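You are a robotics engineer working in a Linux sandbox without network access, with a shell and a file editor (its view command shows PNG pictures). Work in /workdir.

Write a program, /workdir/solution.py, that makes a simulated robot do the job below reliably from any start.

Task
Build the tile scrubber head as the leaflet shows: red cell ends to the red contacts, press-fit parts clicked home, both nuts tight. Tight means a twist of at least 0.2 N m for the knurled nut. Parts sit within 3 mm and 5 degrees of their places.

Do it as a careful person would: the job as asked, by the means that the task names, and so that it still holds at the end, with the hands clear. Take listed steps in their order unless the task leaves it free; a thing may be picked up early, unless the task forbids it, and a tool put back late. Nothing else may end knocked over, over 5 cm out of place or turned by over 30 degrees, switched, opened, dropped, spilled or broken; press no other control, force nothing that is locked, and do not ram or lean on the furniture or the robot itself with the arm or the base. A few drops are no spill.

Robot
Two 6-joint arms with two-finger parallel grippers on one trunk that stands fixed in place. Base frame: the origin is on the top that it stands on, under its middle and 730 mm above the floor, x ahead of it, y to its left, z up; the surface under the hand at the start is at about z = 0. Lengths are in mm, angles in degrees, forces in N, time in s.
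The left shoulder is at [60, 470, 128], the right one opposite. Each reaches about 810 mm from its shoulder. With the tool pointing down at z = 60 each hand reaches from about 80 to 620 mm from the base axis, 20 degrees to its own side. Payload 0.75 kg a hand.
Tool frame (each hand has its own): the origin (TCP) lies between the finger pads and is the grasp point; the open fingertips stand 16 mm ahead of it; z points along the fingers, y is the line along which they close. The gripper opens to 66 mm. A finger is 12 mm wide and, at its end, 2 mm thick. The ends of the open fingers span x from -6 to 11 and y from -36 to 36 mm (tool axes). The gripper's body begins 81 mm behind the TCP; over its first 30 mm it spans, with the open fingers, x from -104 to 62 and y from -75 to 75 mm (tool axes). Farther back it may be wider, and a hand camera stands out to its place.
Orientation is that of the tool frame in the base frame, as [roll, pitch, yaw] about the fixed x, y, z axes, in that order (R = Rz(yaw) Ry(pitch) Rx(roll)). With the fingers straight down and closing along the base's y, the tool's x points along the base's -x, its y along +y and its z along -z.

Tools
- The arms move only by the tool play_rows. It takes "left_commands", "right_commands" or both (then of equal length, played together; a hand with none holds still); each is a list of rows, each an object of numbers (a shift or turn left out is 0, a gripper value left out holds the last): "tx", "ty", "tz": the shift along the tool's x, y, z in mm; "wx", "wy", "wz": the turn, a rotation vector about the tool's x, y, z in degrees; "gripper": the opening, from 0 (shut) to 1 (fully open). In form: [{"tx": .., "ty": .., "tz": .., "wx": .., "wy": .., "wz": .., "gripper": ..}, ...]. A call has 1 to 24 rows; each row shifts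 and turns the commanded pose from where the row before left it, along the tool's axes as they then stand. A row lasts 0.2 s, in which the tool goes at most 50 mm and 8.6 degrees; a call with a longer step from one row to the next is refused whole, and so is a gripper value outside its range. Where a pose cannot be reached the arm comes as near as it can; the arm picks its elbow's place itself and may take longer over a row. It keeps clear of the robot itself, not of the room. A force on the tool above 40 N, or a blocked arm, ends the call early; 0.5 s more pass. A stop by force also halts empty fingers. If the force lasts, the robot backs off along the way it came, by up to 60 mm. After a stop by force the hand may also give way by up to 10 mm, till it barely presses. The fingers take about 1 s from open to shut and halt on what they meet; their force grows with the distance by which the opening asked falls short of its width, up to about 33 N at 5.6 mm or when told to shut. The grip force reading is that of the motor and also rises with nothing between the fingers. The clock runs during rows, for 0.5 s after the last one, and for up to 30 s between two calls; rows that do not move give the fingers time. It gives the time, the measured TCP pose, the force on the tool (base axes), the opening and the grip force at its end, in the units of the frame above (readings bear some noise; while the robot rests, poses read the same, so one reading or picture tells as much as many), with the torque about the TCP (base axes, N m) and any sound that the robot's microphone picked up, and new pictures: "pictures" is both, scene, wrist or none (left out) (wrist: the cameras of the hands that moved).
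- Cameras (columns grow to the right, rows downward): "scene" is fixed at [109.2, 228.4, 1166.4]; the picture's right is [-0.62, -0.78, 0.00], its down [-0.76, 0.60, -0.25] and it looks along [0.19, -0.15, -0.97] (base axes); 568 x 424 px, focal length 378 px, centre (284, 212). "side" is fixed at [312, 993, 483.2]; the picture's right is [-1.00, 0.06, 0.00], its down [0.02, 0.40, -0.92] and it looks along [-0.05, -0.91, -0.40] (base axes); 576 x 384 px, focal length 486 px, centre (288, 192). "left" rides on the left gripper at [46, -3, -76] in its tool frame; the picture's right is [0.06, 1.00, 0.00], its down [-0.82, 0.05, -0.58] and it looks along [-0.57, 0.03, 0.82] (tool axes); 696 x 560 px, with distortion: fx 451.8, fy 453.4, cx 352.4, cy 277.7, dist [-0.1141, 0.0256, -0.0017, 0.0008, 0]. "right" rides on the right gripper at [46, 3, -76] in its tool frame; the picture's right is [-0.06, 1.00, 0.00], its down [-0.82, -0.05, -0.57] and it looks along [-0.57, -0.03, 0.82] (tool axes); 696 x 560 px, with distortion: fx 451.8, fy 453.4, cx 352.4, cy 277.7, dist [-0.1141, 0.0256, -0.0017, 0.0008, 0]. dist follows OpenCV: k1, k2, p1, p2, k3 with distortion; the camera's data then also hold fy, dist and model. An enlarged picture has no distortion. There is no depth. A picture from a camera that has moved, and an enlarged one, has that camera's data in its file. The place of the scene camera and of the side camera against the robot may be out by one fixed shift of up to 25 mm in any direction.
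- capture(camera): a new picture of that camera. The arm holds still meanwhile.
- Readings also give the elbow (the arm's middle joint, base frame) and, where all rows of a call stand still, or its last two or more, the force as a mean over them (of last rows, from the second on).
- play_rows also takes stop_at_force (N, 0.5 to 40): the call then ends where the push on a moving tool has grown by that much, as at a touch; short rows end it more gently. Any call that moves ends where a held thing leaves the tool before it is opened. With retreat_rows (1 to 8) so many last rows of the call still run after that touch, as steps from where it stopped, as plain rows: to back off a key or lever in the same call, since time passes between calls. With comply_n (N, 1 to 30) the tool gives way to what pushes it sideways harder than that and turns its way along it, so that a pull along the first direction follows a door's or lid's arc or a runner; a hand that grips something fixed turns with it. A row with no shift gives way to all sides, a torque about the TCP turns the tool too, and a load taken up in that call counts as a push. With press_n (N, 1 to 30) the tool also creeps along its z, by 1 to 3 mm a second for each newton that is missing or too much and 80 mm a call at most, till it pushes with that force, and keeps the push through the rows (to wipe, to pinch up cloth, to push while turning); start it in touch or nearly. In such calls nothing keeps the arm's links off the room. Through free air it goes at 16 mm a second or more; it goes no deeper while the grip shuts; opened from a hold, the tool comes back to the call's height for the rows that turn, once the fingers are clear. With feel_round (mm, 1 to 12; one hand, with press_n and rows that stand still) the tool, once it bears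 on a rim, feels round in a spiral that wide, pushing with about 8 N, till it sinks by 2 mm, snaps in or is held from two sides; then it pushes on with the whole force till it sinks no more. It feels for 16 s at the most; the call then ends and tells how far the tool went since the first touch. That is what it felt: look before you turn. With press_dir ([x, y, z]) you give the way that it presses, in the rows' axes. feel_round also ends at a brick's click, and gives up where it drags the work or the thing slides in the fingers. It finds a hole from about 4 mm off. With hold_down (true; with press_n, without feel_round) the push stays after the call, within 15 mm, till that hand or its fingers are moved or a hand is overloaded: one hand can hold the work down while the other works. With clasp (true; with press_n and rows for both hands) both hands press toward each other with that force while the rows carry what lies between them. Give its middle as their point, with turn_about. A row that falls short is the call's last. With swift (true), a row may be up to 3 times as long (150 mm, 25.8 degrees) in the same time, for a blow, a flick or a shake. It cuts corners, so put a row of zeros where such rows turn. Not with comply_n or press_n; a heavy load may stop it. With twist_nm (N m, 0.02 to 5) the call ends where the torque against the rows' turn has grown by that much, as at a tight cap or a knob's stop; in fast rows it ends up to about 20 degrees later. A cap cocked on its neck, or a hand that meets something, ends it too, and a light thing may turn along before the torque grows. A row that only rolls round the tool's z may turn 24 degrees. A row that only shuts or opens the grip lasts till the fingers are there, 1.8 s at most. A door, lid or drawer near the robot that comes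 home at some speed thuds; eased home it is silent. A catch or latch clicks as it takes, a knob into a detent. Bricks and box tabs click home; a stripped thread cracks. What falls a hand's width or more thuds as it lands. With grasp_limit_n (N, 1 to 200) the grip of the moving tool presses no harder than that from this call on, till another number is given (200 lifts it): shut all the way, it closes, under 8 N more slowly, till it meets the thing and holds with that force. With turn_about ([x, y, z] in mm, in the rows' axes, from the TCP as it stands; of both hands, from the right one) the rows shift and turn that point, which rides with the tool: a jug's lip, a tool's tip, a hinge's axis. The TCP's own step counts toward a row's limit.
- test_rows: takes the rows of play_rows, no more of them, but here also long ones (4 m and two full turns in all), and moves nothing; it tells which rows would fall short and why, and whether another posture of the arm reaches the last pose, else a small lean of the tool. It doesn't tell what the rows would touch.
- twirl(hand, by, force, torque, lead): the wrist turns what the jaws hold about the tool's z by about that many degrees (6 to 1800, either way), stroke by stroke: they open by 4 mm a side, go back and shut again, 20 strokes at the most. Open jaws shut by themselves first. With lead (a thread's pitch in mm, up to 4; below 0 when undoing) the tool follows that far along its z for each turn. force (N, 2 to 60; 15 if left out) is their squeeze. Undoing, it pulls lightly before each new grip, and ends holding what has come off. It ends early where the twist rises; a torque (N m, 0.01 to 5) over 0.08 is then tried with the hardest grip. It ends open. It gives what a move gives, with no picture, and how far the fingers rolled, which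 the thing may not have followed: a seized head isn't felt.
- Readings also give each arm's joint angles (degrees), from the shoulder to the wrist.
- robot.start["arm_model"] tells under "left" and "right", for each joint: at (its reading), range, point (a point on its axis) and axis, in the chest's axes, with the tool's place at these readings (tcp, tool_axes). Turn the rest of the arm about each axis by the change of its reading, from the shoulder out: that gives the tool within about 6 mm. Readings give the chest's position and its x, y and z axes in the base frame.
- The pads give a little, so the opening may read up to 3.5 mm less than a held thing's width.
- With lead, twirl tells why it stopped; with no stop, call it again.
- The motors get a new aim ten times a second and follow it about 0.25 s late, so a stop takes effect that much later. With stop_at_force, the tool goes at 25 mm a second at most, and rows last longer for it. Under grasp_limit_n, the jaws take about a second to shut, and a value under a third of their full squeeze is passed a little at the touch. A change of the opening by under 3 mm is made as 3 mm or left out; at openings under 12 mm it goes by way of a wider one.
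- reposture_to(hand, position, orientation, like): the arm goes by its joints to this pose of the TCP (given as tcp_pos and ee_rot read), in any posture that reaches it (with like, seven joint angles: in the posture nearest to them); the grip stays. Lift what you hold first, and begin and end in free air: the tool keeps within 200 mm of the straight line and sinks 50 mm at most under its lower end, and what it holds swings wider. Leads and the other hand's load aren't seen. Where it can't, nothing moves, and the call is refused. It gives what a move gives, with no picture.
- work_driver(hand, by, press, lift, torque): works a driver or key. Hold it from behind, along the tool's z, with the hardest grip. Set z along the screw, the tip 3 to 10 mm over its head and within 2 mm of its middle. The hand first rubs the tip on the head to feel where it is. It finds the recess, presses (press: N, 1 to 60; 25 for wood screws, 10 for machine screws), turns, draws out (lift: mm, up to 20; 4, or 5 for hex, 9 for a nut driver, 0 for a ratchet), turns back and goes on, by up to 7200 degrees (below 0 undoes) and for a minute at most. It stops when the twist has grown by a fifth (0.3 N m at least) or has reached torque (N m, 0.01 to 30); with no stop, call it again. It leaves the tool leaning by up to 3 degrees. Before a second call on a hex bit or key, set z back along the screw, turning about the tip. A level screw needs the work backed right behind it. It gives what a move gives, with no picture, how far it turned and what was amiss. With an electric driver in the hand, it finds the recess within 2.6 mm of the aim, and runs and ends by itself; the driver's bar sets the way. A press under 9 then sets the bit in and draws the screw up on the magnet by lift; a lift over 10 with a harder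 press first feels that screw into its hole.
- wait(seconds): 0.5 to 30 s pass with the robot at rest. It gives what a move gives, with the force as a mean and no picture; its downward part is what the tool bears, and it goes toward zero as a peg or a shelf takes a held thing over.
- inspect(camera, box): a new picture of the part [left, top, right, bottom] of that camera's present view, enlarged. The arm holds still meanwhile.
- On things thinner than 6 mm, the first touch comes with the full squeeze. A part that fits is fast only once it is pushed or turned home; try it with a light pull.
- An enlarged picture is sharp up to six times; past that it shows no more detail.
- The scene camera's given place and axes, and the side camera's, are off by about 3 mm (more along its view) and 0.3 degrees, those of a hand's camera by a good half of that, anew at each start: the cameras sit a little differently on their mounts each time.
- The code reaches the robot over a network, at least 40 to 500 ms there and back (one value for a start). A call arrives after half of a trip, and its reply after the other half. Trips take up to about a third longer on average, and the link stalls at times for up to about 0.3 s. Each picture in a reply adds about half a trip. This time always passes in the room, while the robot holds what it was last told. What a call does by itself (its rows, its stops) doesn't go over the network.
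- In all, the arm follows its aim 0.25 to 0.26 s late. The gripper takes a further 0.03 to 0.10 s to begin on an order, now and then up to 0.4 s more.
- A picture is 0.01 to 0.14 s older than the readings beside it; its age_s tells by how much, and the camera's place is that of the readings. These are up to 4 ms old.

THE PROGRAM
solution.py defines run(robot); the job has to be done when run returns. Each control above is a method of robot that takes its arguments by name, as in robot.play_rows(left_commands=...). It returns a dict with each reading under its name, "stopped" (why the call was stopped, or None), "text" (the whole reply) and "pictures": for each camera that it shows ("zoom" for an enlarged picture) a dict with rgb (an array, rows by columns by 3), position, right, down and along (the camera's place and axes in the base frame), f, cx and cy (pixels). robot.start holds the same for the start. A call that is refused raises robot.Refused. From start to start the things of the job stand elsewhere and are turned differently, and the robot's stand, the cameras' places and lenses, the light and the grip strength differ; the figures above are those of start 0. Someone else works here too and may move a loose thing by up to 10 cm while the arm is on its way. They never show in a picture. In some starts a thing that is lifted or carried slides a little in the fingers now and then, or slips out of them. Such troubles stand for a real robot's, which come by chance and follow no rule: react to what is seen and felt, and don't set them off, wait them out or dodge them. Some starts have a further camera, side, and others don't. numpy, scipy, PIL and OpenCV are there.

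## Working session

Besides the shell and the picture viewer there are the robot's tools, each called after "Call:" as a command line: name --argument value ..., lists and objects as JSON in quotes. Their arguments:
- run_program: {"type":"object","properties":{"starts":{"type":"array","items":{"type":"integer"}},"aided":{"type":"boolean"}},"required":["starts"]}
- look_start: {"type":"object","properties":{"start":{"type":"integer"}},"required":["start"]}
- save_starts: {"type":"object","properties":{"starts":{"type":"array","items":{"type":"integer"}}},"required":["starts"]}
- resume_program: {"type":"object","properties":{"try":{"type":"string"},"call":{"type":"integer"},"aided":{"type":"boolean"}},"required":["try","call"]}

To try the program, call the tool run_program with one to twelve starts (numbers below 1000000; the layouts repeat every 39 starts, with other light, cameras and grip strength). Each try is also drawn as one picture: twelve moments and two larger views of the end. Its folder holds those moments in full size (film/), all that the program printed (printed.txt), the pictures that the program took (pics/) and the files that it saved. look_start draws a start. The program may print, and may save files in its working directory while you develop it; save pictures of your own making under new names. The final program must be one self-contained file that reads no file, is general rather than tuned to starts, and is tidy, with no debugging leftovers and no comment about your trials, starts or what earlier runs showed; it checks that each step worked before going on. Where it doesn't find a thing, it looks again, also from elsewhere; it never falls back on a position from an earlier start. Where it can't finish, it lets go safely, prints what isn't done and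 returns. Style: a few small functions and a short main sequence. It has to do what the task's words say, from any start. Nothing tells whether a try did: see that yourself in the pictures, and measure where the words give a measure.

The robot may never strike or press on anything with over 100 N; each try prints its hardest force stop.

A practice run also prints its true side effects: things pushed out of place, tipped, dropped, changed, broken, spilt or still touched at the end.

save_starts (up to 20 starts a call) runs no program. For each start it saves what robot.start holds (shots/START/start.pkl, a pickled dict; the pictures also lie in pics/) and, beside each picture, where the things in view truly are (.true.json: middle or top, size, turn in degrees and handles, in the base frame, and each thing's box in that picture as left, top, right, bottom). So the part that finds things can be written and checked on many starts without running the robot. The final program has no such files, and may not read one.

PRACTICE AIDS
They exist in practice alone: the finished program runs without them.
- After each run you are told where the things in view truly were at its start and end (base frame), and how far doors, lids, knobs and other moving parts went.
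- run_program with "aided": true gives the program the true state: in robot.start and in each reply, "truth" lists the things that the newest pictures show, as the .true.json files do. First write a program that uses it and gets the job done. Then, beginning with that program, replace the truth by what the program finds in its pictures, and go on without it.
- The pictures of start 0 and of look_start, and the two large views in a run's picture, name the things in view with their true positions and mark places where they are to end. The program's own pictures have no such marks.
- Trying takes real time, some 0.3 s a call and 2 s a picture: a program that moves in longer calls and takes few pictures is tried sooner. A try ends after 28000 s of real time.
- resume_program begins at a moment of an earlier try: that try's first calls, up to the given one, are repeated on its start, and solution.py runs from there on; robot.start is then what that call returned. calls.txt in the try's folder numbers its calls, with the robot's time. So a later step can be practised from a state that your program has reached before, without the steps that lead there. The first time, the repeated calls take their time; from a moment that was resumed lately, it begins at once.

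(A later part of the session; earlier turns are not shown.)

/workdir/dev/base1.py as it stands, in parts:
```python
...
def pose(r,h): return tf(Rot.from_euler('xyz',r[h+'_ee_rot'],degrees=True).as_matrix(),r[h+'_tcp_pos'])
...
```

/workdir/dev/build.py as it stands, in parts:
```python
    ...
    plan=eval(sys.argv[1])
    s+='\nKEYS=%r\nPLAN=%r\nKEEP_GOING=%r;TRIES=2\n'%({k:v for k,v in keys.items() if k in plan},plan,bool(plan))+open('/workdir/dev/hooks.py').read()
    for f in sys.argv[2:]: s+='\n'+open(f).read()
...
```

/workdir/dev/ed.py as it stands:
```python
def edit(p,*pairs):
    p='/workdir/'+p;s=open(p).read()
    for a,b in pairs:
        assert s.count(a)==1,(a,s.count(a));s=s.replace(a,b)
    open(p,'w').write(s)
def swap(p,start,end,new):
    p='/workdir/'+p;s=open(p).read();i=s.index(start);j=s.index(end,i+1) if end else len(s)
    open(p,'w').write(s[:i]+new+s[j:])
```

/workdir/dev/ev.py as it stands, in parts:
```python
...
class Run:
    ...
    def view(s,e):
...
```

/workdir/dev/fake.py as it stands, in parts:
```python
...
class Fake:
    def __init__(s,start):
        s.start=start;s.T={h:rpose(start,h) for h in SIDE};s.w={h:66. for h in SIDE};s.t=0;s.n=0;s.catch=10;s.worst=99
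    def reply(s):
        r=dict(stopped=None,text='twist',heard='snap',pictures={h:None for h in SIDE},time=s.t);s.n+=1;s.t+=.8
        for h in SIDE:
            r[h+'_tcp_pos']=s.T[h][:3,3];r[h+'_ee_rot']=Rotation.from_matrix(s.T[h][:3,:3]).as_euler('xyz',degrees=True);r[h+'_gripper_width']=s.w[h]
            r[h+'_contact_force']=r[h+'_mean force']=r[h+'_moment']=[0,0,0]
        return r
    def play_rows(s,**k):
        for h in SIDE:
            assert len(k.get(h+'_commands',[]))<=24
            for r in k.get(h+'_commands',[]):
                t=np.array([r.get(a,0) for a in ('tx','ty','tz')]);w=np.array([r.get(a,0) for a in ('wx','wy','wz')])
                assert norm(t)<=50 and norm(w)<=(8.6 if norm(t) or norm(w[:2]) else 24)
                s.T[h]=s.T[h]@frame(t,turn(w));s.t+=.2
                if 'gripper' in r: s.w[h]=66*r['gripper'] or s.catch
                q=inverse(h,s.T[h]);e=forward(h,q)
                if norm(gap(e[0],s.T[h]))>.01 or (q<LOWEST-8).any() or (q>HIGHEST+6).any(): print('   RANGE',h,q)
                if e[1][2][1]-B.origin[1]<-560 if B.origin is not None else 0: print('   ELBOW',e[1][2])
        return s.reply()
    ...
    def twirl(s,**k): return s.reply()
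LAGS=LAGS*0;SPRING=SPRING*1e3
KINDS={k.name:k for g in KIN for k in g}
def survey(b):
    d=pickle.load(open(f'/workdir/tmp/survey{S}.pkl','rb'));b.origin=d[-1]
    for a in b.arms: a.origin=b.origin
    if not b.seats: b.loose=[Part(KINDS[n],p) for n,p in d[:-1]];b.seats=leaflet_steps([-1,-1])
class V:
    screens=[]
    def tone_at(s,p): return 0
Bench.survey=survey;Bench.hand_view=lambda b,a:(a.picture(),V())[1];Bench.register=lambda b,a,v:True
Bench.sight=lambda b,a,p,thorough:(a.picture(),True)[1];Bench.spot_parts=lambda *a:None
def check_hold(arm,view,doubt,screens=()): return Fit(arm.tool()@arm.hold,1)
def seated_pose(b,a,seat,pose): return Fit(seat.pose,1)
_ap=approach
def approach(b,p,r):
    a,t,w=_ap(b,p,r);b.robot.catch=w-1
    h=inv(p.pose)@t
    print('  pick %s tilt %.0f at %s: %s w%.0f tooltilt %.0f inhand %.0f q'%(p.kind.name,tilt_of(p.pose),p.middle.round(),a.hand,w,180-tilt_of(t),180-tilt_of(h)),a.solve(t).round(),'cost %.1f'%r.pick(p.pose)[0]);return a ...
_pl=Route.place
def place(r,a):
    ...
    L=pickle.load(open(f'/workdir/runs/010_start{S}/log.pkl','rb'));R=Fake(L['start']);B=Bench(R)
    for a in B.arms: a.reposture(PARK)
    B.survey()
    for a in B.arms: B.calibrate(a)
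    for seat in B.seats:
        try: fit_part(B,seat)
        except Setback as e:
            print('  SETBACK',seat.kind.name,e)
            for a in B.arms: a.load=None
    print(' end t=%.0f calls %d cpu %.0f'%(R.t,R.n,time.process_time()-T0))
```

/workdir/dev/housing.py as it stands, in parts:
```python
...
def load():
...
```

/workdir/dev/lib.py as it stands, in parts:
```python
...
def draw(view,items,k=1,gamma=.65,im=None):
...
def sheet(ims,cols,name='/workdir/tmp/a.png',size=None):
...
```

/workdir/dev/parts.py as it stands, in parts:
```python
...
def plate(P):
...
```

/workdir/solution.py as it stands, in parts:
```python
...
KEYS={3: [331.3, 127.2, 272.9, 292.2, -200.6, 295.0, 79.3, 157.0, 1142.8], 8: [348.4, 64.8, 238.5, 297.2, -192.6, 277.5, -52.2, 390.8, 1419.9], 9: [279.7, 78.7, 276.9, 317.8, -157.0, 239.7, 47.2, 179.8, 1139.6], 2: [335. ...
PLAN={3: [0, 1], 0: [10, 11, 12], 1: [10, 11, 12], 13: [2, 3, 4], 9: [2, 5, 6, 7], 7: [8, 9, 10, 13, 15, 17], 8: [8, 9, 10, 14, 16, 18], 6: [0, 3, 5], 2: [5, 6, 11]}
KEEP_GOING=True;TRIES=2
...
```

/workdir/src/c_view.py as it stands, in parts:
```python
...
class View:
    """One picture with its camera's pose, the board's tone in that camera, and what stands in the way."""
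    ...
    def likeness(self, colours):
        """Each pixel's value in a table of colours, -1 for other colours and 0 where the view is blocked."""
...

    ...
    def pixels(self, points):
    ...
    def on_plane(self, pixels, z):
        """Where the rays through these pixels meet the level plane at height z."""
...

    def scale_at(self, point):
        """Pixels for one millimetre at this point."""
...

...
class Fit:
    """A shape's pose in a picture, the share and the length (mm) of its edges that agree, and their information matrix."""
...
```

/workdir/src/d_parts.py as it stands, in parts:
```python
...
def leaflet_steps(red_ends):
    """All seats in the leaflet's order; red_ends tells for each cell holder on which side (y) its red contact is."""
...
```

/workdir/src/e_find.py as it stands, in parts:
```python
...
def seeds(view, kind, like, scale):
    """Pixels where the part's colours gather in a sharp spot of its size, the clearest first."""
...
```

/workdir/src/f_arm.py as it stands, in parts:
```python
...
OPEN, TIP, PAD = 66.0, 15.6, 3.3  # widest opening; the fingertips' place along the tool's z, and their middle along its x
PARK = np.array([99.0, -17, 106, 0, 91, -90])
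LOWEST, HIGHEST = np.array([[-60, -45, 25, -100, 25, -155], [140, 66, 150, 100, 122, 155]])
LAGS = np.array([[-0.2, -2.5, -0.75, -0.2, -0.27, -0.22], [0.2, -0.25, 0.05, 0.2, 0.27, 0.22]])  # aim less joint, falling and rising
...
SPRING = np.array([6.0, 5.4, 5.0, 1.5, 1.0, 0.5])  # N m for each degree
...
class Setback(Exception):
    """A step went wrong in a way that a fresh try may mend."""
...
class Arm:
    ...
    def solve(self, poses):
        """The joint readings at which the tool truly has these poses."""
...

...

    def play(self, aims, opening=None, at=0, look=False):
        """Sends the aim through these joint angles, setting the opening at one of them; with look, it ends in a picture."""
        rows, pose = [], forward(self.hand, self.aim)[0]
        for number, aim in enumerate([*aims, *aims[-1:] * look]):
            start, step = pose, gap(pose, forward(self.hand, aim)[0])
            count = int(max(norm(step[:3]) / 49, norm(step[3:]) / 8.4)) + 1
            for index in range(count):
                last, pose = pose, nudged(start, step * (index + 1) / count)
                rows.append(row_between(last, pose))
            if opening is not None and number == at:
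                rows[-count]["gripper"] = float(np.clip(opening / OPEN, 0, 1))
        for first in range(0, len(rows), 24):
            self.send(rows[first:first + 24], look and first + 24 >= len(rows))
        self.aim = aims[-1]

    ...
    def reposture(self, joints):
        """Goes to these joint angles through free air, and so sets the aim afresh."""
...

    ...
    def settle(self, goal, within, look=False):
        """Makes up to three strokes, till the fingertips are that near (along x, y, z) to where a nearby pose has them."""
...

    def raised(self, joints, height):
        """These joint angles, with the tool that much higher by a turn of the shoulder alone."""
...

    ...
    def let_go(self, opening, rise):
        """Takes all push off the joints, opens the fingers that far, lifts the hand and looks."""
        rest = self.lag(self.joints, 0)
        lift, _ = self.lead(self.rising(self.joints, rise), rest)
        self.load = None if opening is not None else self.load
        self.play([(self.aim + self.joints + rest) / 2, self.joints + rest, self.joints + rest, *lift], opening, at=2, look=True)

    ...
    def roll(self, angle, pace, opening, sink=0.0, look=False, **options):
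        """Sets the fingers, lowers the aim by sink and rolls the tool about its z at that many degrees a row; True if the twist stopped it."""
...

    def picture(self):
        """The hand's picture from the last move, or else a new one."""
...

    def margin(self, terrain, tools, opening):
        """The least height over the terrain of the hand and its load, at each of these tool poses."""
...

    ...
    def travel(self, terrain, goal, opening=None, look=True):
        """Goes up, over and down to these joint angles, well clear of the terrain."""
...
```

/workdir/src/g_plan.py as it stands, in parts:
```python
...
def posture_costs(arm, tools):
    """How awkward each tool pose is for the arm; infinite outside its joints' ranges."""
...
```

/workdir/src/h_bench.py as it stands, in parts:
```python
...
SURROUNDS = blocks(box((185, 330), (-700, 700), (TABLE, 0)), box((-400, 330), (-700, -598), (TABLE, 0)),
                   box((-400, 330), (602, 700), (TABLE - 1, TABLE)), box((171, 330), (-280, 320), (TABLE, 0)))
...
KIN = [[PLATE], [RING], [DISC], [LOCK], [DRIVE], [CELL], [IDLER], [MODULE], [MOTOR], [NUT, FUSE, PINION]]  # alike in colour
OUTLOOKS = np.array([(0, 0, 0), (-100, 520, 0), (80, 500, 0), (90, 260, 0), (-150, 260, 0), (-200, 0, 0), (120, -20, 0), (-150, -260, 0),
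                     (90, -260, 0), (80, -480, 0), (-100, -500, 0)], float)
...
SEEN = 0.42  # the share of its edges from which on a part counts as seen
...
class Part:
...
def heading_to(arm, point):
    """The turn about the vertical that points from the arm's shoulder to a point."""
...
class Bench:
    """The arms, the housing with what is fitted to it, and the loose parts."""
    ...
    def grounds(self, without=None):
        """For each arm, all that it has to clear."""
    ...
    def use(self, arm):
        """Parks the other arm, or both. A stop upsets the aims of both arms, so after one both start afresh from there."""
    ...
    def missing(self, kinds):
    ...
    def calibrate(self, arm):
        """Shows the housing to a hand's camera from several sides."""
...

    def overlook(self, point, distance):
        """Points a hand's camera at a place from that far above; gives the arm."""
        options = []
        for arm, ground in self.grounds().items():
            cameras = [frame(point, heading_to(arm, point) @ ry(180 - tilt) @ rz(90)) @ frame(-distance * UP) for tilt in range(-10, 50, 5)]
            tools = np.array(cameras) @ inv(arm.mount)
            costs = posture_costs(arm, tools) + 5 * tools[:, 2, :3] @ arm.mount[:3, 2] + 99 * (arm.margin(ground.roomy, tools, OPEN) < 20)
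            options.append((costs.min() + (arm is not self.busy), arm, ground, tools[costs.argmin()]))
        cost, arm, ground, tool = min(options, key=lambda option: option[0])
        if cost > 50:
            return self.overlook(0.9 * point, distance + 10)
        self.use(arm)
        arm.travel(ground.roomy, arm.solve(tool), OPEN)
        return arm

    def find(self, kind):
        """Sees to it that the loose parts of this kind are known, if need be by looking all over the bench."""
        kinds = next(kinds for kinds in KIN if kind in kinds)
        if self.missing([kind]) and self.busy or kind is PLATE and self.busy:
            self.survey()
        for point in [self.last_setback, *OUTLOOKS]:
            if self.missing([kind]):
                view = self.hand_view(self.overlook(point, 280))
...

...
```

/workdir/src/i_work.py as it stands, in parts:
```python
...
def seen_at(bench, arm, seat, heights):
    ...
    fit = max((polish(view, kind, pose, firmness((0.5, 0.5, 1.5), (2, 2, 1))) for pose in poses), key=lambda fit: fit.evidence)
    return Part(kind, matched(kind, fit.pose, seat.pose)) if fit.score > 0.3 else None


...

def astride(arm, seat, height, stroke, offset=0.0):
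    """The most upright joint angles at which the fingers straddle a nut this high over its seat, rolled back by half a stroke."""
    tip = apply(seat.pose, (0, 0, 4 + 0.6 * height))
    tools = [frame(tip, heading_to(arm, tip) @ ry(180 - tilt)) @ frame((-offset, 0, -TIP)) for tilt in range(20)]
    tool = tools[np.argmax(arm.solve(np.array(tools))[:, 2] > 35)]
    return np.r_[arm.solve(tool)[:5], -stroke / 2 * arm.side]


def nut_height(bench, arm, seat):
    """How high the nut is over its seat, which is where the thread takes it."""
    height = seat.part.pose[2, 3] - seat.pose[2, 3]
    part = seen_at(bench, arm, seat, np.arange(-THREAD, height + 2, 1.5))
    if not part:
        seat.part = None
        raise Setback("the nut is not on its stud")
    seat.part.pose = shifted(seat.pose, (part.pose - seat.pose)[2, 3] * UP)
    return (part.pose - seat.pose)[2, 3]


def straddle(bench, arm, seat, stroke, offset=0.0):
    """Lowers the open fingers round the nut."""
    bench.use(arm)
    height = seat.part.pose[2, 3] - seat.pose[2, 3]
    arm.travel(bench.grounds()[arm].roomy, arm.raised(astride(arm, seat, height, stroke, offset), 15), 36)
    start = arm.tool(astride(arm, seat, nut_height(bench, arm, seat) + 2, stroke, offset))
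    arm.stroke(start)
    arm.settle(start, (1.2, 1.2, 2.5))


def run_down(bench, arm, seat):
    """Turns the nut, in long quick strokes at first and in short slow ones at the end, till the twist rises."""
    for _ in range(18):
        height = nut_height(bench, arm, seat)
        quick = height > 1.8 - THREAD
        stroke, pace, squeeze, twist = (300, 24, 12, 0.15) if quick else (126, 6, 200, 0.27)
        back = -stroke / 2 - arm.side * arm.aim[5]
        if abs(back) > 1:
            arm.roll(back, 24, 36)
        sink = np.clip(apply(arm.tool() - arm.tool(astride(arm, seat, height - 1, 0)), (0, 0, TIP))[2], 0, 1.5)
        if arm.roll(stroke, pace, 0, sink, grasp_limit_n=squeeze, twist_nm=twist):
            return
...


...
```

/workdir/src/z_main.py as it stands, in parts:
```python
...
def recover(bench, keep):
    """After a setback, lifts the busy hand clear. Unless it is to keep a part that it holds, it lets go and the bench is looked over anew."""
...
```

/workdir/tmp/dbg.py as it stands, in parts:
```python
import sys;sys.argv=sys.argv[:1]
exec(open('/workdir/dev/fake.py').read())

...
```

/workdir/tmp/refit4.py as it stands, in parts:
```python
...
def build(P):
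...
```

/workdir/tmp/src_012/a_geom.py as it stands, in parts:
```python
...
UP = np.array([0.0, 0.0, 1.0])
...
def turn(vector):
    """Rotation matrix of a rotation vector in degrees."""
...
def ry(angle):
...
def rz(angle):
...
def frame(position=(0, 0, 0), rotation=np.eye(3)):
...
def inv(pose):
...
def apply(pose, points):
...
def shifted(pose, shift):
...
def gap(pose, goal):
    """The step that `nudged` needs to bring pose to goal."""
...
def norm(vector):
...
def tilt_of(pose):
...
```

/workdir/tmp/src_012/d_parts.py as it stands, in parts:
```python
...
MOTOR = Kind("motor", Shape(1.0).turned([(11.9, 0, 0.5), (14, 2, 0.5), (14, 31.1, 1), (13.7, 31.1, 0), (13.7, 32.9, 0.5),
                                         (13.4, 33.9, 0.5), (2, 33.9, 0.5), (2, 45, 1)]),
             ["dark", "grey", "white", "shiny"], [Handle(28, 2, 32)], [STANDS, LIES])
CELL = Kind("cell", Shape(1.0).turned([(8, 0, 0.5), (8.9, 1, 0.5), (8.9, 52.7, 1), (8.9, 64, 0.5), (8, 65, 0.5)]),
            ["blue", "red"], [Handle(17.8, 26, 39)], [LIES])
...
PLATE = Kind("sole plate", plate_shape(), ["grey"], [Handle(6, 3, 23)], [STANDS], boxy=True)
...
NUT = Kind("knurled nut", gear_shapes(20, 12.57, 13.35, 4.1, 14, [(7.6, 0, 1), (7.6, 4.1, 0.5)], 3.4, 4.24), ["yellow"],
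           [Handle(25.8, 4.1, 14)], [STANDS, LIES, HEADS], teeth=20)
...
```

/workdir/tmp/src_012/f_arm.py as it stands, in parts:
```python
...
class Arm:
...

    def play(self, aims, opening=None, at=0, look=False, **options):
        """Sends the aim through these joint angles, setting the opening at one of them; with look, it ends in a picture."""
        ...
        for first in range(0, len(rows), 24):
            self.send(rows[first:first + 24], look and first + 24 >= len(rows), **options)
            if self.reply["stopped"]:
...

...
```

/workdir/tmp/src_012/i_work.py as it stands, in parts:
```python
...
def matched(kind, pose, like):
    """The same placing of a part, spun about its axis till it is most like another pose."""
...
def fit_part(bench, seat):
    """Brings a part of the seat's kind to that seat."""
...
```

```bash
cd /workdir && python3 - <<'E'
exec(open('/workdir/dev/ed.py').read())
swap('src/i_work.py','def astride(',None,'''def astride(arm, seat, height, stroke, offset=0.0):
    """The most upright joint angles, rolled back by half a stroke, at which the fingers straddle a nut that is this high over the plate."""
    tip = apply(seat.pose, (0, 0, 0.6 * height - 0.3))
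    tools = np.array([frame(tip, heading_to(arm, tip) @ ry(180 - tilt)) @ frame((-offset, 0, -TIP)) for tilt in range(40)])
    joints = arm.solve(tools)
    return np.r_[joints[np.argmax(joints[:, 2] > 35), :5], -stroke / 2 * arm.side]


def known_height(seat):
    """How high the nut was over the plate when last seen."""
    return seat.part.pose[2, 3] - seat.pose[2, 3] + THREAD


def nut_height(bench, arm, seat):
    """How high the nut is over the plate, from the hand's picture."""
    part = seen_at(bench, arm, seat, np.arange(0, known_height(seat) + 2, 1.5) - THREAD)
    if not part:
        seat.part = None
        raise Setback("the nut is not on its stud")
    seat.part.pose = shifted(seat.pose, (part.pose - seat.pose)[2, 3] * UP)
    return known_height(seat)


def straddle(bench, arm, seat, stroke, offset=0.0):
    """Lowers the open fingers round the nut."""
    bench.use(arm)
    arm.travel(bench.grounds()[arm].roomy, arm.raised(astride(arm, seat, known_height(seat), stroke, offset), 15), 36)
    start = arm.tool(astride(arm, seat, nut_height(bench, arm, seat) + 2, stroke, offset))
    arm.stroke(start)
    arm.settle(start, (1.2, 1.2, 2.5))


def run_down(bench, arm, seat):
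    """Turns the nut, in long quick strokes at first and in short slow ones at the end, till the twist rises."""
    height = known_height(seat)
    for _ in range(18):
        stroke, pace, squeeze, twist = (300, 24, 12, 0.15) if height > 1.8 else (126, 6, 200, 0.27)
        if abs(stroke / 2 + arm.side * arm.aim[5]) > 2:
            arm.roll(-stroke / 2 - arm.side * arm.aim[5], 24, 36)
        sink = np.clip(apply(arm.tool() - arm.tool(astride(arm, seat, height - 1, 0)), (0, 0, TIP))[2], 0, 1.5)
        if arm.roll(stroke, pace, 0, sink, grasp_limit_n=squeeze, twist_nm=twist):
            return
        arm.roll(-stroke, 24, 36, look=True)
        height = nut_height(bench, arm, seat)
    raise Setback("the nut does not run down")


def screw_down(bench, seat):
    """Runs the nut down its stud; a second, slow turn with a fresh grip proves it tight."""
    arm = max(bench.arms, key=lambda arm: tilt_of(arm.tool(astride(arm, seat, 0, 0))) + 2 * (arm is bench.busy))
    for _ in range(4):
        straddle(bench, arm, seat, 300)
        run_down(bench, arm, seat)
        arm.let_go(36, 25)
        if nut_height(bench, arm, seat) < 1.5:
            straddle(bench, arm, seat, 42, PAD)
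            tight = arm.roll(42, 2, 0, twist_nm=0.3) and arm.width > 23
            arm.let_go(36, 25)
            if tight:
                return
    raise Setback("the nut does not get tight")
''')
edit('src/i_work.py',('if fit.score > 0.3 else None','if fit.score > 0.35 else None'))
edit('src/f_arm.py',
('at=0, look=False):','at=0, look=False, **options):'),
('look and first + 24 >= len(rows))','look and first + 24 >= len(rows), **options)'),
('*lift], opening, at=2, look=True)','*lift], opening, at=2, look=True, grasp_limit_n=FULL_GRIP)'),
('''PARK = np''','''FULL_GRIP = 200
PARK = np'''))
edit('src/i_work.py',('(126, 6, 200, 0.27)','(126, 6, FULL_GRIP, 0.27)'))
edit('src/h_bench.py',
('if self.missing([kind]) and self.busy or kind is PLATE and self.busy:','if self.busy and (kind is PLATE or self.missing([kind])):'))
swap('src/h_bench.py','    def overlook(','    def find(','''    def overlook(self, point, distance):
        """Points a hand's camera at a place from that far above, or as near to it as a hand can get; gives the arm."""
        options = []
        for (arm, ground), share in itertools.product(self.grounds().items(), (1, 0.8, 0.5)):
            cameras = [frame(share * point, heading_to(arm, share * point) @ ry(180 - tilt) @ rz(90)) for tilt in range(-10, 50, 5)]
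            tools = np.array(cameras) @ frame(-distance * UP) @ inv(arm.mount)
            costs = posture_costs(arm, tools) + 5 * tools[:, 2, :3] @ arm.mount[:3, 2] + 99 * (arm.margin(ground.roomy, tools, OPEN) < 20)
            options.append((costs.min() + (arm is not self.busy) + 60 * (1 - share), arm, ground, tools[costs.argmin()]))
        cost, arm, ground, tool = min(options, key=lambda option: option[0])
        if cost > 70:
            raise Setback("no hand can look at the place")
        self.use(arm)
        arm.travel(ground.roomy, arm.solve(tool), OPEN)
        return arm

''')
E
cat > dev/hooks.py <<'E'

# ======== development hooks
import pickle,time,traceback
np.set_printoptions(precision=1,suppress=True,linewidth=200)
WALL=[];CALLS=[];EVENTS=[];LINES=[];NOW=[0.0];BENCH=[None];SCENES=[]
def say(*a): LINES.append('%4d %6.1f '%(len(CALLS),NOW[0])+' '.join(str(x) for x in a))
class Rec:
    def __init__(s,r): s.r=r;s.start=r.start;s.Refused=r.Refused
    def __getattr__(s,name):
        def call(**k):
            try: r=getattr(s.r,name)(**k)
            except s.Refused as e: say('REFUSED',name,str(e)[:300]);raise
            NOW[0]=r.get('time',NOW[0]);WALL.append(time.time())
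            rec={a:b for a,b in r.items() if a!='pictures'};rec['pictures']={c:{a:b for a,b in p.items() if a!='rgb'} for c,p in (r.get('pictures') or {}).items()}
            CALLS.append((name,k,rec))
            if r.get('stopped'): say('STOPPED',r['stopped'][:90])
            if 'out of reach' in r['text']: say('REACH')
            if r.get('heard'): say('HEARD',r['heard'])
            return r
        return call
def wrap(owner,name,after=None,before=None):
    f=owner[name] if isinstance(owner,dict) else getattr(owner,name)
    def g(*a,**k):
        c=before(*a,**k) if before else None
        try: r=f(*a,**k)
        except Exception as e:
            if not getattr(e,'said',0):
                say('SETBACK in',name,str(e)[:90]);e.said=1
                if not isinstance(e,Setback): say('ERROR',traceback.format_exc()[-900:])
            raise
        if after: after(r,c,*a,**k)
        return r
    if isinstance(owner,dict): owner[name]=g
    else: setattr(owner,name,g)
G=globals();LASTFIT=[None];LASTVIEW=[None]
def ev(tag,arm,view,items,**k):
    EVENTS.append(dict(tag=tag,call=view.call,hand=arm.hand,pose=view.pose.copy(),tool=arm.tool(),width=arm.width,board=view.board,items=[(n,p.copy()) for n,p in items],
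      fitted=[(p.kind.name,p.pose.copy()) for p in BENCH[0].fitted],errors=arm.errors.copy(),spread=arm.spread.copy(),joints=arm.joints,origin=arm.origin,**k))
def _hv(v,c,b,a): v.call=len(CALLS);LASTVIEW[0]=v
wrap(Bench,'hand_view',_hv)
def _sv(v,c,b,points):
    cv2.imwrite('scene_%d.png'%len(CALLS),v.rgb[:,:,::-1]);SCENES.append(dict(call=len(CALLS),f=v.focal[0],cx=v.centre[0]+.5,cy=v.centre[1]+.5,pose=v.pose.copy(),board=v.board))
wrap(Bench,'scene_view',_sv)
wrap(Arm,'learn',lambda r,c,a,fit,*x:LASTFIT.__setitem__(0,fit))
def _reg(r,c,b,a,v,w=None): say('  register',r,'s%.2f e%.0f'%(LASTFIT[0].score,LASTFIT[0].evidence) if r else '',gap(c,a.tool()));ev('register',a,v,[],ok=r,prior=c,load=a.load and (a.load.kind.name,a.tool()@a.hold))
wrap(Bench,'register',_reg,lambda b,a,v,w=None:a.tool())
FITS=[];REFS=[]
for n in ('track','recognise'): wrap(G,n,lambda r,c,*a,**k:FITS.append(r))
wrap(G,'polish',lambda r,c,*a,**k:REFS.append(r))
REF=[];wrap(G,'refine',lambda r,c,*a,**k:(REF.append(r),REF.__delitem__(slice(0,-4))))
def _watch(r,c,b,a):
    f=max(REF[-3:],key=lambda f:f.evidence);say('  watch s%.2f e%.0f'%(f.score,f.evidence),gap(c,a.tool()@a.hold));SCENES[-1].update(prior=c,fit=f.pose,tool=a.tool())
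wrap(Bench,'watch',_watch,lambda b,a:a.tool()@a.hold)
def _sight(r,c,b,a,p,thorough):
    f=max(FITS,key=lambda f:f.merit+(f.score>SEEN));say('  sight',p.kind.name,r,'T' if thorough else '','m%.2f s%.2f'%(f.merit,f.score),'tilt %.0f'%tilt_of(p.pose),p.middle,'moved',p.middle-apply(c[0],p.kind.middle),'turned %.0f'%(tilt_of(p.pose)-tilt_of(c[0])),'arm',gap(c[1],a.tool()))
    ev('sight',a,LASTVIEW[0],[(p.kind.name,p.pose)],ok=r,prior=c[0],thorough=thorough,loose=[(q.kind.name,q.pose.copy()) for q in b.loose if q is not p])
wrap(Bench,'sight',_sight,lambda b,a,p,thorough:(p.pose.copy(),a.tool(),FITS.clear()))
def _hold(f,c,a,v,*x):
    P=a.tool()@a.hold;say('  hold s%.2f e%.0f'%(f.score,f.evidence),'slid',gap(c,a.hold),'at',P[:3,3],'ax',P[:2,2]*57.3,'F',np.array(a.reply.get(a.hand+'_contact_force')),'w%.1f'%a.width)
    ev('hold',a,v,[(a.load.kind.name,P)],prior=a.tool()@c,score=f.score)
wrap(G,'check_hold',_hold,lambda a,*x:a.hold.copy())
wrap(G,'check_way_round',lambda r,c,a,v:len(a.load.kind.rests)>1 and say('  flipped e%.0f'%REFS[-1].evidence,'FLIP' if c[:3,2]@a.hold[:3,2]<0 else ''),lambda a,v:a.hold.copy())
wrap(G,'approach',lambda r,c,b,p,route:say(' grip',r[0].hand,'w%.0f tooltilt %.0f'%(r[2],180-tilt_of(r[1])),'q',r[0].solve(r[1]).round()))
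wrap(Route,'place',lambda r,c,route,a:say(' place','SEAT' if r[1] else 'STAGE tilt %.0f'%tilt_of(r[0]),'tooltilt %.0f'%(180-tilt_of(r[0]@inv(a.hold))),'q',a.solve(r[0]@inv(a.hold)).round()))
wrap(Arm,'stroke',lambda r,c,a,goal,point=(0,0,TIP),*x,**k:say('  stroke from',c,'to',apply(a.tool()-goal,point),gap(goal,a.tool())[3:]),lambda a,goal,point=(0,0,TIP),*x,**k:apply(a.tool()-goal,point))
wrap(Arm,'dip',lambda r,c,a,depth,push,*x:say('  dip %.1f push %d'%(depth,push),'went',a.tool()[:3,3]-c),lambda a,*x:a.tool()[:3,3])
wrap(Arm,'let_go',lambda r,c,a,o,rise:say('  let go',o and round(o),'w%.1f'%a.width))
wrap(Arm,'roll',lambda r,c,a,angle,*x,**k:say('  roll %.0f'%angle,np.array(x),'J6 %.1f'%a.joints[5],'tip',apply(a.tool(),(0,0,TIP)),'w%.1f'%a.width,'M',a.reply.get(a.hand+'_moment'),'F',a.reply.get(a.hand+'_contact_force'),a.reply.get(a.hand+'_finger_force')))
wrap(G,'wiggle',lambda r,c,*x:say('  wiggle'))
wrap(G,'line_up',lambda r,c,*x:say(' lined up h %.1f'%r))
wrap(G,'measure',lambda r,c,*x:say('  off',r))
wrap(Arm,'set_fingers',lambda r,c,a,o:say('  fingers %.0f -> %.1f'%(o,a.width),'tip',apply(a.tool(),(PAD,0,TIP))))
def _seen(p,c,b,a,seat,*x):
    f=max(REFS,key=lambda f:f.evidence);say('  SEEN' if p else '  UNSEEN','s%.2f e%.0f'%(f.score,f.evidence),gap(seat.pose,matched(seat.kind,f.pose,seat.pose)));ev('seated',a,LASTVIEW[0],[(seat.kind.name,f.pose)],seat=seat.pose)
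wrap(G,'seen_at',_seen,lambda *a:REFS.clear())
wrap(G,'fit_part',None,lambda b,seat:say('PART',b.seats.index(seat),seat.kind.name,'cpu %.0f'%time.process_time()))
def _survey(r,c,b):
    say('survey origin',b.origin,'missing',[k.name for g in KIN for k in b.missing(g)],'inside',[p.kind.name for p in b.loose if p.in_housing],'scene moved',c is not None and gap(np.eye(4),c@inv(b.scene_pose)))
    SCENES[-1].update(pose=b.scene_pose,loose=[(p.kind.name,p.pose.copy()) for p in b.loose],fitted=[(p.kind.name,p.pose.copy()) for p in b.fitted])
wrap(Bench,'survey',_survey,lambda b:b.scene_pose)
wrap(Bench,'overlook',lambda r,c,b,p,d:say('overlook',p,d,r.hand))
for n in ('pick','set_down','put_back','recover','enter','press_home','insert','bring','screw_down','run_down','nut_height','withdraw'): wrap(G,n)
wrap(Bench,'calibrate');wrap(Bench,'find')
def _init(r,c,b,robot): BENCH[0]=b
wrap(Bench,'__init__',_init)
_persist=persist;START=[None]
def dump():
    open('trace.txt','w').write('\n'.join(LINES)+'\n')
def persist(bench,step,*d,**k):
    if step is fit_part and PLAN.get(START[0]) is not None and bench.seats.index(d[0]) not in PLAN[START[0]]: return True
    ok=_persist(bench,step,*d,tries=TRIES);dump()
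    if not ok: say('GAVE UP')
    if not ok and step is fit_part and KEEP_GOING and bench.seats.index(d[0]) not in (8,9,10):
        return _persist(bench,lambda b:recover(b,False),tries=2)
    return ok
_run=run
def run(robot):
    key=np.r_[robot.start['left_tcp_pos'],robot.start['right_tcp_pos'],robot.start['pictures']['scene']['position']]
    START[0]=next((s for s,k in KEYS.items() if norm(key-k)<.3),None)
    try: _run(Rec(robot))
    except Exception: say(traceback.format_exc());print(traceback.format_exc()[-600:])
    finally:
        say('END cpu %.0f wall %.0f'%(time.process_time(),WALL[-1]-WALL[0]),[a.lags.round(2).tolist() for a in BENCH[0].arms]);dump()
        pickle.dump(dict(wall=WALL,calls=CALLS,events=EVENTS,scenes=SCENES,truth=robot.start.get('truth'),mounts={a.hand:a.mount for a in BENCH[0].arms}),open('log.pkl','wb'))
E
python3 - <<'E'
exec(open('/workdir/dev/ed.py').read())
edit('dev/build.py',("KEEP_GOING=%r;TRIES=2","KEEP_GOING=%r;TRIES=%d"),("plan,bool(plan))","plan,bool(plan),3 if plan else 6)"))
swap('dev/fake.py',"LAGS=LAGS*0","_ap=approach",'''LAGS=LAGS*0;SPRING=SPRING*1e3
KINDS={k.name:k for g in KIN for k in g}
def survey(b):
    b.use(None)
    d=pickle.load(open(f'/workdir/tmp/survey{S}.pkl','rb'));b.origin=d[-1]
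    for a in b.arms: a.origin=b.origin
    if not b.seats: b.loose=[Part(KINDS[n],p) for n,p in d[:-1]];b.seats=leaflet_steps([-1,-1])
class V:
    screens=[]
    def tone_at(s,p): return 0
Bench.survey=survey;Bench.hand_view=lambda b,a:(a.picture(),V())[1];Bench.register=lambda b,a,v,w=None:True
Bench.sight=lambda b,a,p,thorough:(a.picture(),True)[1];Bench.spot_parts=lambda *a:None;Bench.watch=lambda *a:None
def check_hold(arm,view,doubt,screens=()): return Fit(arm.tool()@arm.hold,1)
def check_way_round(arm,view): pass
def seen_at(b,a,seat,heights):
    a.picture();return Part(seat.kind,shifted(seat.pose,-min(THREAD,b.robot.turned/360)*UP*(seat.kind is NUT)))
_ins=insert
def insert(b,*a): b.robot.turned=0;return _ins(b,*a)
''')
swap('dev/fake.py',"    for a in B.arms: a.reposture(PARK)",None,'''    B.survey()
    for a in B.arms: B.calibrate(a)
    for seat in B.seats:
        try:
            fit_part(B,seat)
            if seat.kind is NUT: print('   nut',B.busy.hand,'tilt %.0f'%(180-tilt_of(B.busy.tool(astride(B.busy,seat,0,0)))),'t=%.0f'%R.t)
        except Setback as e:
            print('  SETBACK',seat.kind.name,e)
            for a in B.arms: a.load=None
    for seat in B.seats: B.overlook(seat.pose[:3,3],170)
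    for p in OUTLOOKS:
        a=B.overlook(p,280);d=norm(apply(a.tool()@a.mount,280*UP)-p)
        if d>5: print('  outlook off',p,d)
    print(' end t=%.0f calls %d cpu %.0f'%(R.t,R.n,time.process_time()-T0))
''')
edit('dev/fake.py',("s.worst=99","s.worst=99;s.turned=0"),("heard='snap',","heard='snap' if s.snap else None,"),("s.catch=10;","s.catch=10;s.snap=0;"),
("                s.T[h]=s.T[h]@frame(t,turn(w));s.t+=.2\n","""                s.T[h]=s.T[h]@frame(t,turn(w));s.t+=.2
                if 'twist_nm' in k:
                    s.turned+=w[2]
                    if s.turned>2500: return dict(s.reply(),stopped='the torque grew')
"""))
E
cat > dev/tsurvey.py <<'E'
exec(open('/workdir/dev/lib.py').read())
class Stub:
    def __init__(s,L): s.start=L['start'];s.L=L
    def capture(s,camera): return s.L['park']
def enlarged(robot,scene,points): return robot.L['mosaic']
Bench.use=lambda b,a:None
SC=[];_loc=locate
def locate(view,kind,*a,**k):
    r=_loc(view,kind,*a,**k);SC.extend((kind,f,f.merit) for f in r);return r
def bench_of(s):
    L=pickle.load(open(f'/workdir/runs/010_start{s}/log.pkl','rb'))
    b=Bench(Stub(L));b.survey();return b,L
if __name__=='__main__':
  for s in map(int,sys.argv[1:]):
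    SC.clear();t=time.time();b,L=bench_of(s);print('start',s,'origin',b.origin,'%.1fs'%(time.time()-t),'missing',[k.name for g in KIN for k in b.missing(g)],[x.pose[2,:3] @ [0,1,0] for x in b.seats[3:5]])
    tr=L['start']['truth'];D=[]
    for T in tr:
        c=[p for p in b.loose if p.kind.name.split()[-1] in T['name'] and p.kind.name.split()[0] in T['name']]
        if not c: print('  none for',T['name']);continue
        p=min(c,key=lambda p:norm(p.middle+b.origin-T['centre']));D.append((T,p,p.middle+b.origin-T['centre']))
    m=np.median([d for *_,d in D],axis=0)
    for T,p,d in D:
        tl=tilt_of(p.pose)-(90 if p.kind is CELL else 0)
        if norm(d-m*[1,1,0])>4 or abs(tl-T['tilt'])>4: print('  ',T['name'],d-m*[1,1,0],'tilt %.0f true %.0f'%(tl,T['tilt']),p.middle)
    good=[(m_,f.score,k.name) for k,f,m_ in SC if any(p.kind is k and norm((p.middle-apply(f.pose,k.middle))[:2])<8 for p in b.loose)]
    bad=[(m_,f.score,k.name) for k,f,m_ in SC if not any(norm((p.middle-apply(f.pose,k.middle))[:2])<k.radius+10 and any(p.kind in g and k in g for g in KIN) for p in b.loose)]
    f=lambda l:' '.join('%s m%.2f s%.2f'%(n[-6:],a,b_) for a,b_,n in l)
    print('   weakest',f(sorted(good)[:2]),'|',f(sorted(good,key=lambda x:x[1])[:2]),'| false',f(sorted(bad)[-2:]))
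    pickle.dump([(p.kind.name,p.pose) for p in b.loose]+[b.origin],open(f'/workdir/tmp/survey{s}.pkl','wb'))
E
(OMP_NUM_THREADS=1 python3 dev/tsurvey.py 0 1 2 3 4 > tmp/o1.txt 2>&1 &  OMP_NUM_THREADS=1 python3 dev/tsurvey.py 5 6 7 8 9 > tmp/o2.txt 2>&1; wait); cat tmp/o1.txt tmp/o2.txt | cut -c1-220 | head -60
```

```text
start 0 origin [392.89   5.12  17.  ] 22.3s missing [] [np.float64(1.0), np.float64(1.0)]
   battery cell [0.15 0.13 0.1 ] tilt 0 true 5 [-122.53   59.9    13.1 ]
   weakest motor m1.43 s0.63 cell m1.50 s0.75 | pinion m1.77 s0.58 e gear m1.60 s0.59 | false motor m0.62 s0.22 motor m0.70 s0.22
start 1 origin [395.49 -41.86  17.  ] 22.1s missing [] [np.float64(1.0), np.float64(1.0)]
   brush ring [-1.32  3.71  4.46] tilt 13 true 17 [ 103.06 -453.47   17.46]
   battery cell [-0.01  0.04  0.1 ] tilt 0 true 5 [-122.63   59.87   13.1 ]
   weakest h ring m1.31 s0.47 motor m1.36 s0.63 | h ring m1.31 s0.47 pinion m1.61 s0.52 | false motor m0.59 s0.39 motor m0.68 s0.21
start 2 origin [388.94   7.72  17.  ] 23.1s missing [] [np.float64(1.0), np.float64(1.0)]
   control module [-0.41  0.61  0.8 ] tilt 6 true 0 [144.82  15.35  13.8 ]
   weakest h lock m0.88 s0.66 ed nut m1.45 s0.67 | r gear m1.46 s0.56 motor m1.49 s0.57 | false motor m0.40 s0.24 r gear m0.43 s0.30
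start 3 origin [396.89   1.46  17.  ] 21.7s missing [] [np.float64(1.0), np.float64(1.0)]
   battery cell [0.06 0.17 0.1 ] tilt 0 true 5 [-122.53   59.98   13.1 ]
   weakest motor m1.28 s0.59 cell m1.50 s0.74 | pinion m1.66 s0.56 e gear m1.58 s0.59 | false motor m0.39 s0.25 r gear m0.46 s0.30
start 4 origin [397.98  15.83  17.  ] 24.0s missing [] [np.float64(1.0), np.float64(1.0)]
   pinion [-1.07 -1.08  1.89] tilt 90 true 104 [119.97 466.5   -7.11]
   battery cell [ 0.04 -0.27  0.1 ] tilt 0 true 5 [-122.93   60.31   13.1 ]
   weakest motor m1.15 s0.59 pinion m1.39 s0.48 | pinion m1.39 s0.48 e gear m1.45 s0.52 | false r gear m0.42 s0.41 motor m0.52 s0.39
start 5 origin [390.42  -0.26  17.  ] 21.4s missing [] [np.float64(1.0), np.float64(1.0)]
   battery cell [0.57 0.36 0.1 ] tilt -0 true 5 [-122.37   60.1    13.1 ]
   weakest motor m1.07 s0.55 e gear m1.44 s0.54 | e gear m1.44 s0.54 motor m1.07 s0.55 | false motor m0.35 s0.21 h lock m0.54 s0.52
start 6 origin [399.17  -0.29  17.  ] 22.4s missing ['motor'] [np.float64(1.0), np.float64(1.0)]
  none for motor
   battery cell [0.43 0.61 0.1 ] tilt 0 true 5 [-122.39   60.2    13.1 ]
   weakest r gear m1.42 s0.48 cell m1.54 s0.78 | r gear m1.42 s0.48 e gear m1.69 s0.58 | false r gear m0.41 s0.41 h lock m0.43 s0.46
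start 7 origin [390.74 -45.78  17.  ] 22.2s missing [] [np.float64(1.0), np.float64(1.0)]
   battery cell [ 0.4  -0.04  0.1 ] tilt -0 true 5 [-122.36   60.29   13.1 ]
   weakest e gear m1.35 s0.58 module m1.41 s0.64 | e gear m1.58 s0.57 e gear m1.35 s0.58 | false r gear m0.45 s0.49 h lock m0.56 s0.53
start 8 origin [403.67  -1.29  17.  ] 22.1s missing [] [np.float64(1.0), np.float64(1.0)]
   battery cell [0.27 0.14 0.1 ] tilt 0 true 5 [-122.45   59.83   13.1 ]
   weakest motor m1.22 s0.53 cell m1.47 s0.75 | motor m1.22 s0.53 pinion m1.66 s0.56 | false r gear m0.47 s0.35 motor m0.68 s0.31
start 9 origin [405.26   8.99  17.  ] 23.8s missing [] [np.float64(1.0), np.float64(1.0)]
   control module [0.71 1.07 1.99] tilt 10 true 0 [144.01  11.05  14.99]
   battery cell [-0.03 -0.14  0.1 ] tilt 0 true 5 [-122.73   59.84   13.1 ]
   weakest motor m1.10 s0.52 module m1.33 s0.75 | motor m1.10 s0.52 e gear m1.58 s0.56 | false r gear m0.28 s0.40 motor m0.44 s0.23
```

```bash
cd /workdir && grep -h -A6 "PART cell" runs/012_start6/trace.txt | cut -c1-200; cat > tmp/t1.py <<'E'
__name__='x'
exec(open('/workdir/dev/tsurvey.py').read())
b,L=bench_of(6)
T=[t for t in L['start']['truth'] if t['name']=='motor'][0];print(T)
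P=np.array(T['centre'])-[394.5,5.5,17]
print([(round(m,2),round(f.score,2),apply(f.pose,k.middle).round(),round(tilt_of(f.pose))) for k,f,m in SC if k is MOTOR],P)
v=View(L['mosaic'],b.scene_pose,board=b.tones['scene'])
x,y=v.pixels(P).astype(int);c=lambda im:cv2.resize(im[max(0,y-70):y+70,max(0,x-70):x+70],(420,420),interpolation=cv2.INTER_NEAREST)
like=v.likeness(MOTOR.colours)
sheet([c(draw(v,[])),c(cv2.cvtColor(np.uint8((like+1)*127),8)),c(draw(v,[(SURROUNDS,np.eye(4))][:0]+[(p.kind.shape,p.pose) for p in b.loose]))],3)
S=v.on_plane(seeds(v,MOTOR,like,v.scale_at(10*UP)),10);print([i for i,s in enumerate(S) if norm((s-P)[:2])<25],len(S))
E
python3 tmp/t1.py | cut -c1-600
```

```text
  60  182.4 PART cell [-43.   87.5  38.8] cpu 18
  62  187.7   sight cell True T m0.68 s0.75 tilt 90 [-122.5   61.2   13. ] moved [-0.3  1.1  0. ] arm [-0.   0.3  0.1  0.1 -0.  -0. ]
  62  187.7  grip left w18 tooltilt 0 q [ 63.  27.  89.  -1.  65. -24.]
  63  190.9   sight cell True  m0.56 s0.67 tilt 90 [-122.3   61.8   13.1] moved [0.2 0.6 0.1] arm [-0.1  0.4 -0.5  0.1  0.  -0. ]
  65  195.0   stroke from [ 0.4 -0.6  1.6] to [0.3 0.3 1.3] [-0.1 -0.  -0.2]
  66  196.5   fingers 0 -> 16.6 tip [-122.4   61.8    8.2]
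  67  198.9   hold s0.77 slid [-0.1 -0.  -0.5  0.   0.1  0.1] at [-123.4   96.4   32. ] ax [  0.2 -57.3] F [-0.3  1.  -9. ] w16.6
{'name': 'motor', 'centre': [389.0, 571.0, 14.0], 'size': [28.0, 28.0, 45.0], 'yaw': 104.0, 'tilt': 90, 'foot_top_z': [-4.0, 32.0]}
[(np.float64(0.41), 0.25, array([-174.,  160.,   15.]), 90), (np.float64(0.3), 0.25, array([-173.,   12.,   14.]), 90), (np.float64(0.14), 0.16, array([-235.,  291.,   18.]), 90), (np.float64(0.12), 0.2, array([-239.,  222.,   18.]), 141)] [ -5.5 565.5  -3. ]
[] 58
```

View /workdir/tmp/a.png

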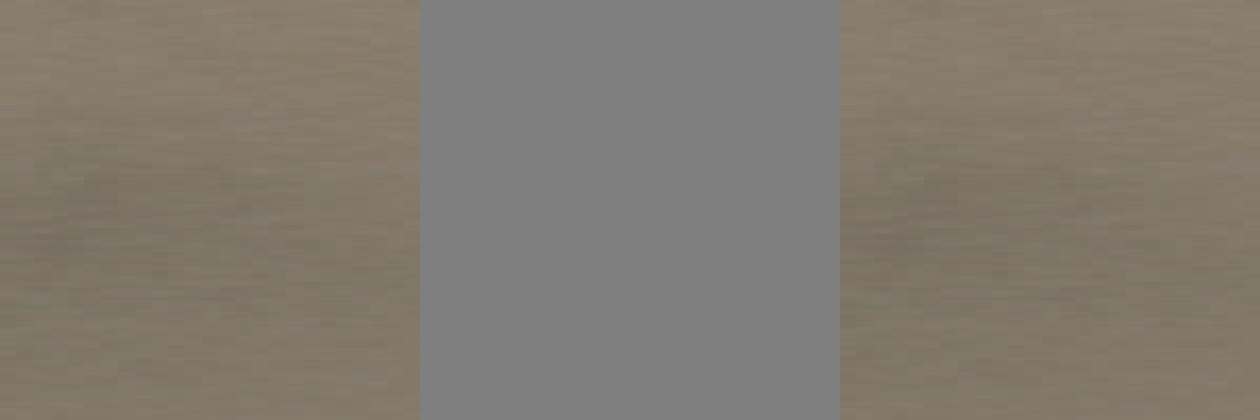

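```bash
cd /workdir && python3 - <<'E' | cut -c1-300 | head -40
import pickle,glob
L=pickle.load(open('runs/010_start6/log.pkl','rb'));print(L.keys())
print([t for t in L['park'].get('truth',[]) if t['name']=='motor'],L['park']['time'])
for f in sorted(glob.glob('runs/01[12]_*/log.pkl')):
    L=pickle.load(open(f,'rb'))
    T0={t['name']+str(i):t for i,t in enumerate(L['truth'])}
    m0=[t for t in L['truth'] if t['name']=='motor']
    tr=[(round(c[2]['time']),t['centre']) for c in L['calls'][:24] for t in c[2].get('truth',[]) if t['name']=='motor']
    print(f[5:16],m0 and (m0[0]['centre'],m0[0]['tilt']),tr[:1],tr[-1:])
E
ls runs/010_start6 runs/012_start6 | head -30; cat runs/010_start6/calls.txt | head -8 | cut -c1-200
```

```text
dict_keys(['start', 'park', 'mosaic'])
[{'name': 'motor', 'centre': [389.0, 571.0, 14.0], 'size': [28.0, 28.0, 45.0], 'yaw': 104.0, 'tilt': 90, 'foot_top_z': [-4.0, 32.0]}] 9.4
runs/010_start6:
calls.txt
film
film.png
log.pkl
pics
printed.txt
solution.py

runs/012_start6:
calls.txt
film
film.png
log.pkl
pics
printed.txt
solution.py
trace.txt
1 4.6 s play_rows
2 9.4 s play_rows
3 10.0 s inspect
4 10.7 s inspect
5 11.3 s inspect
6 12.0 s inspect
7 12.6 s inspect
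8 13.2 s inspectTraceback (most recent call last):
  File "<stdin>", line 8, in <module>
KeyError: 'time'
```

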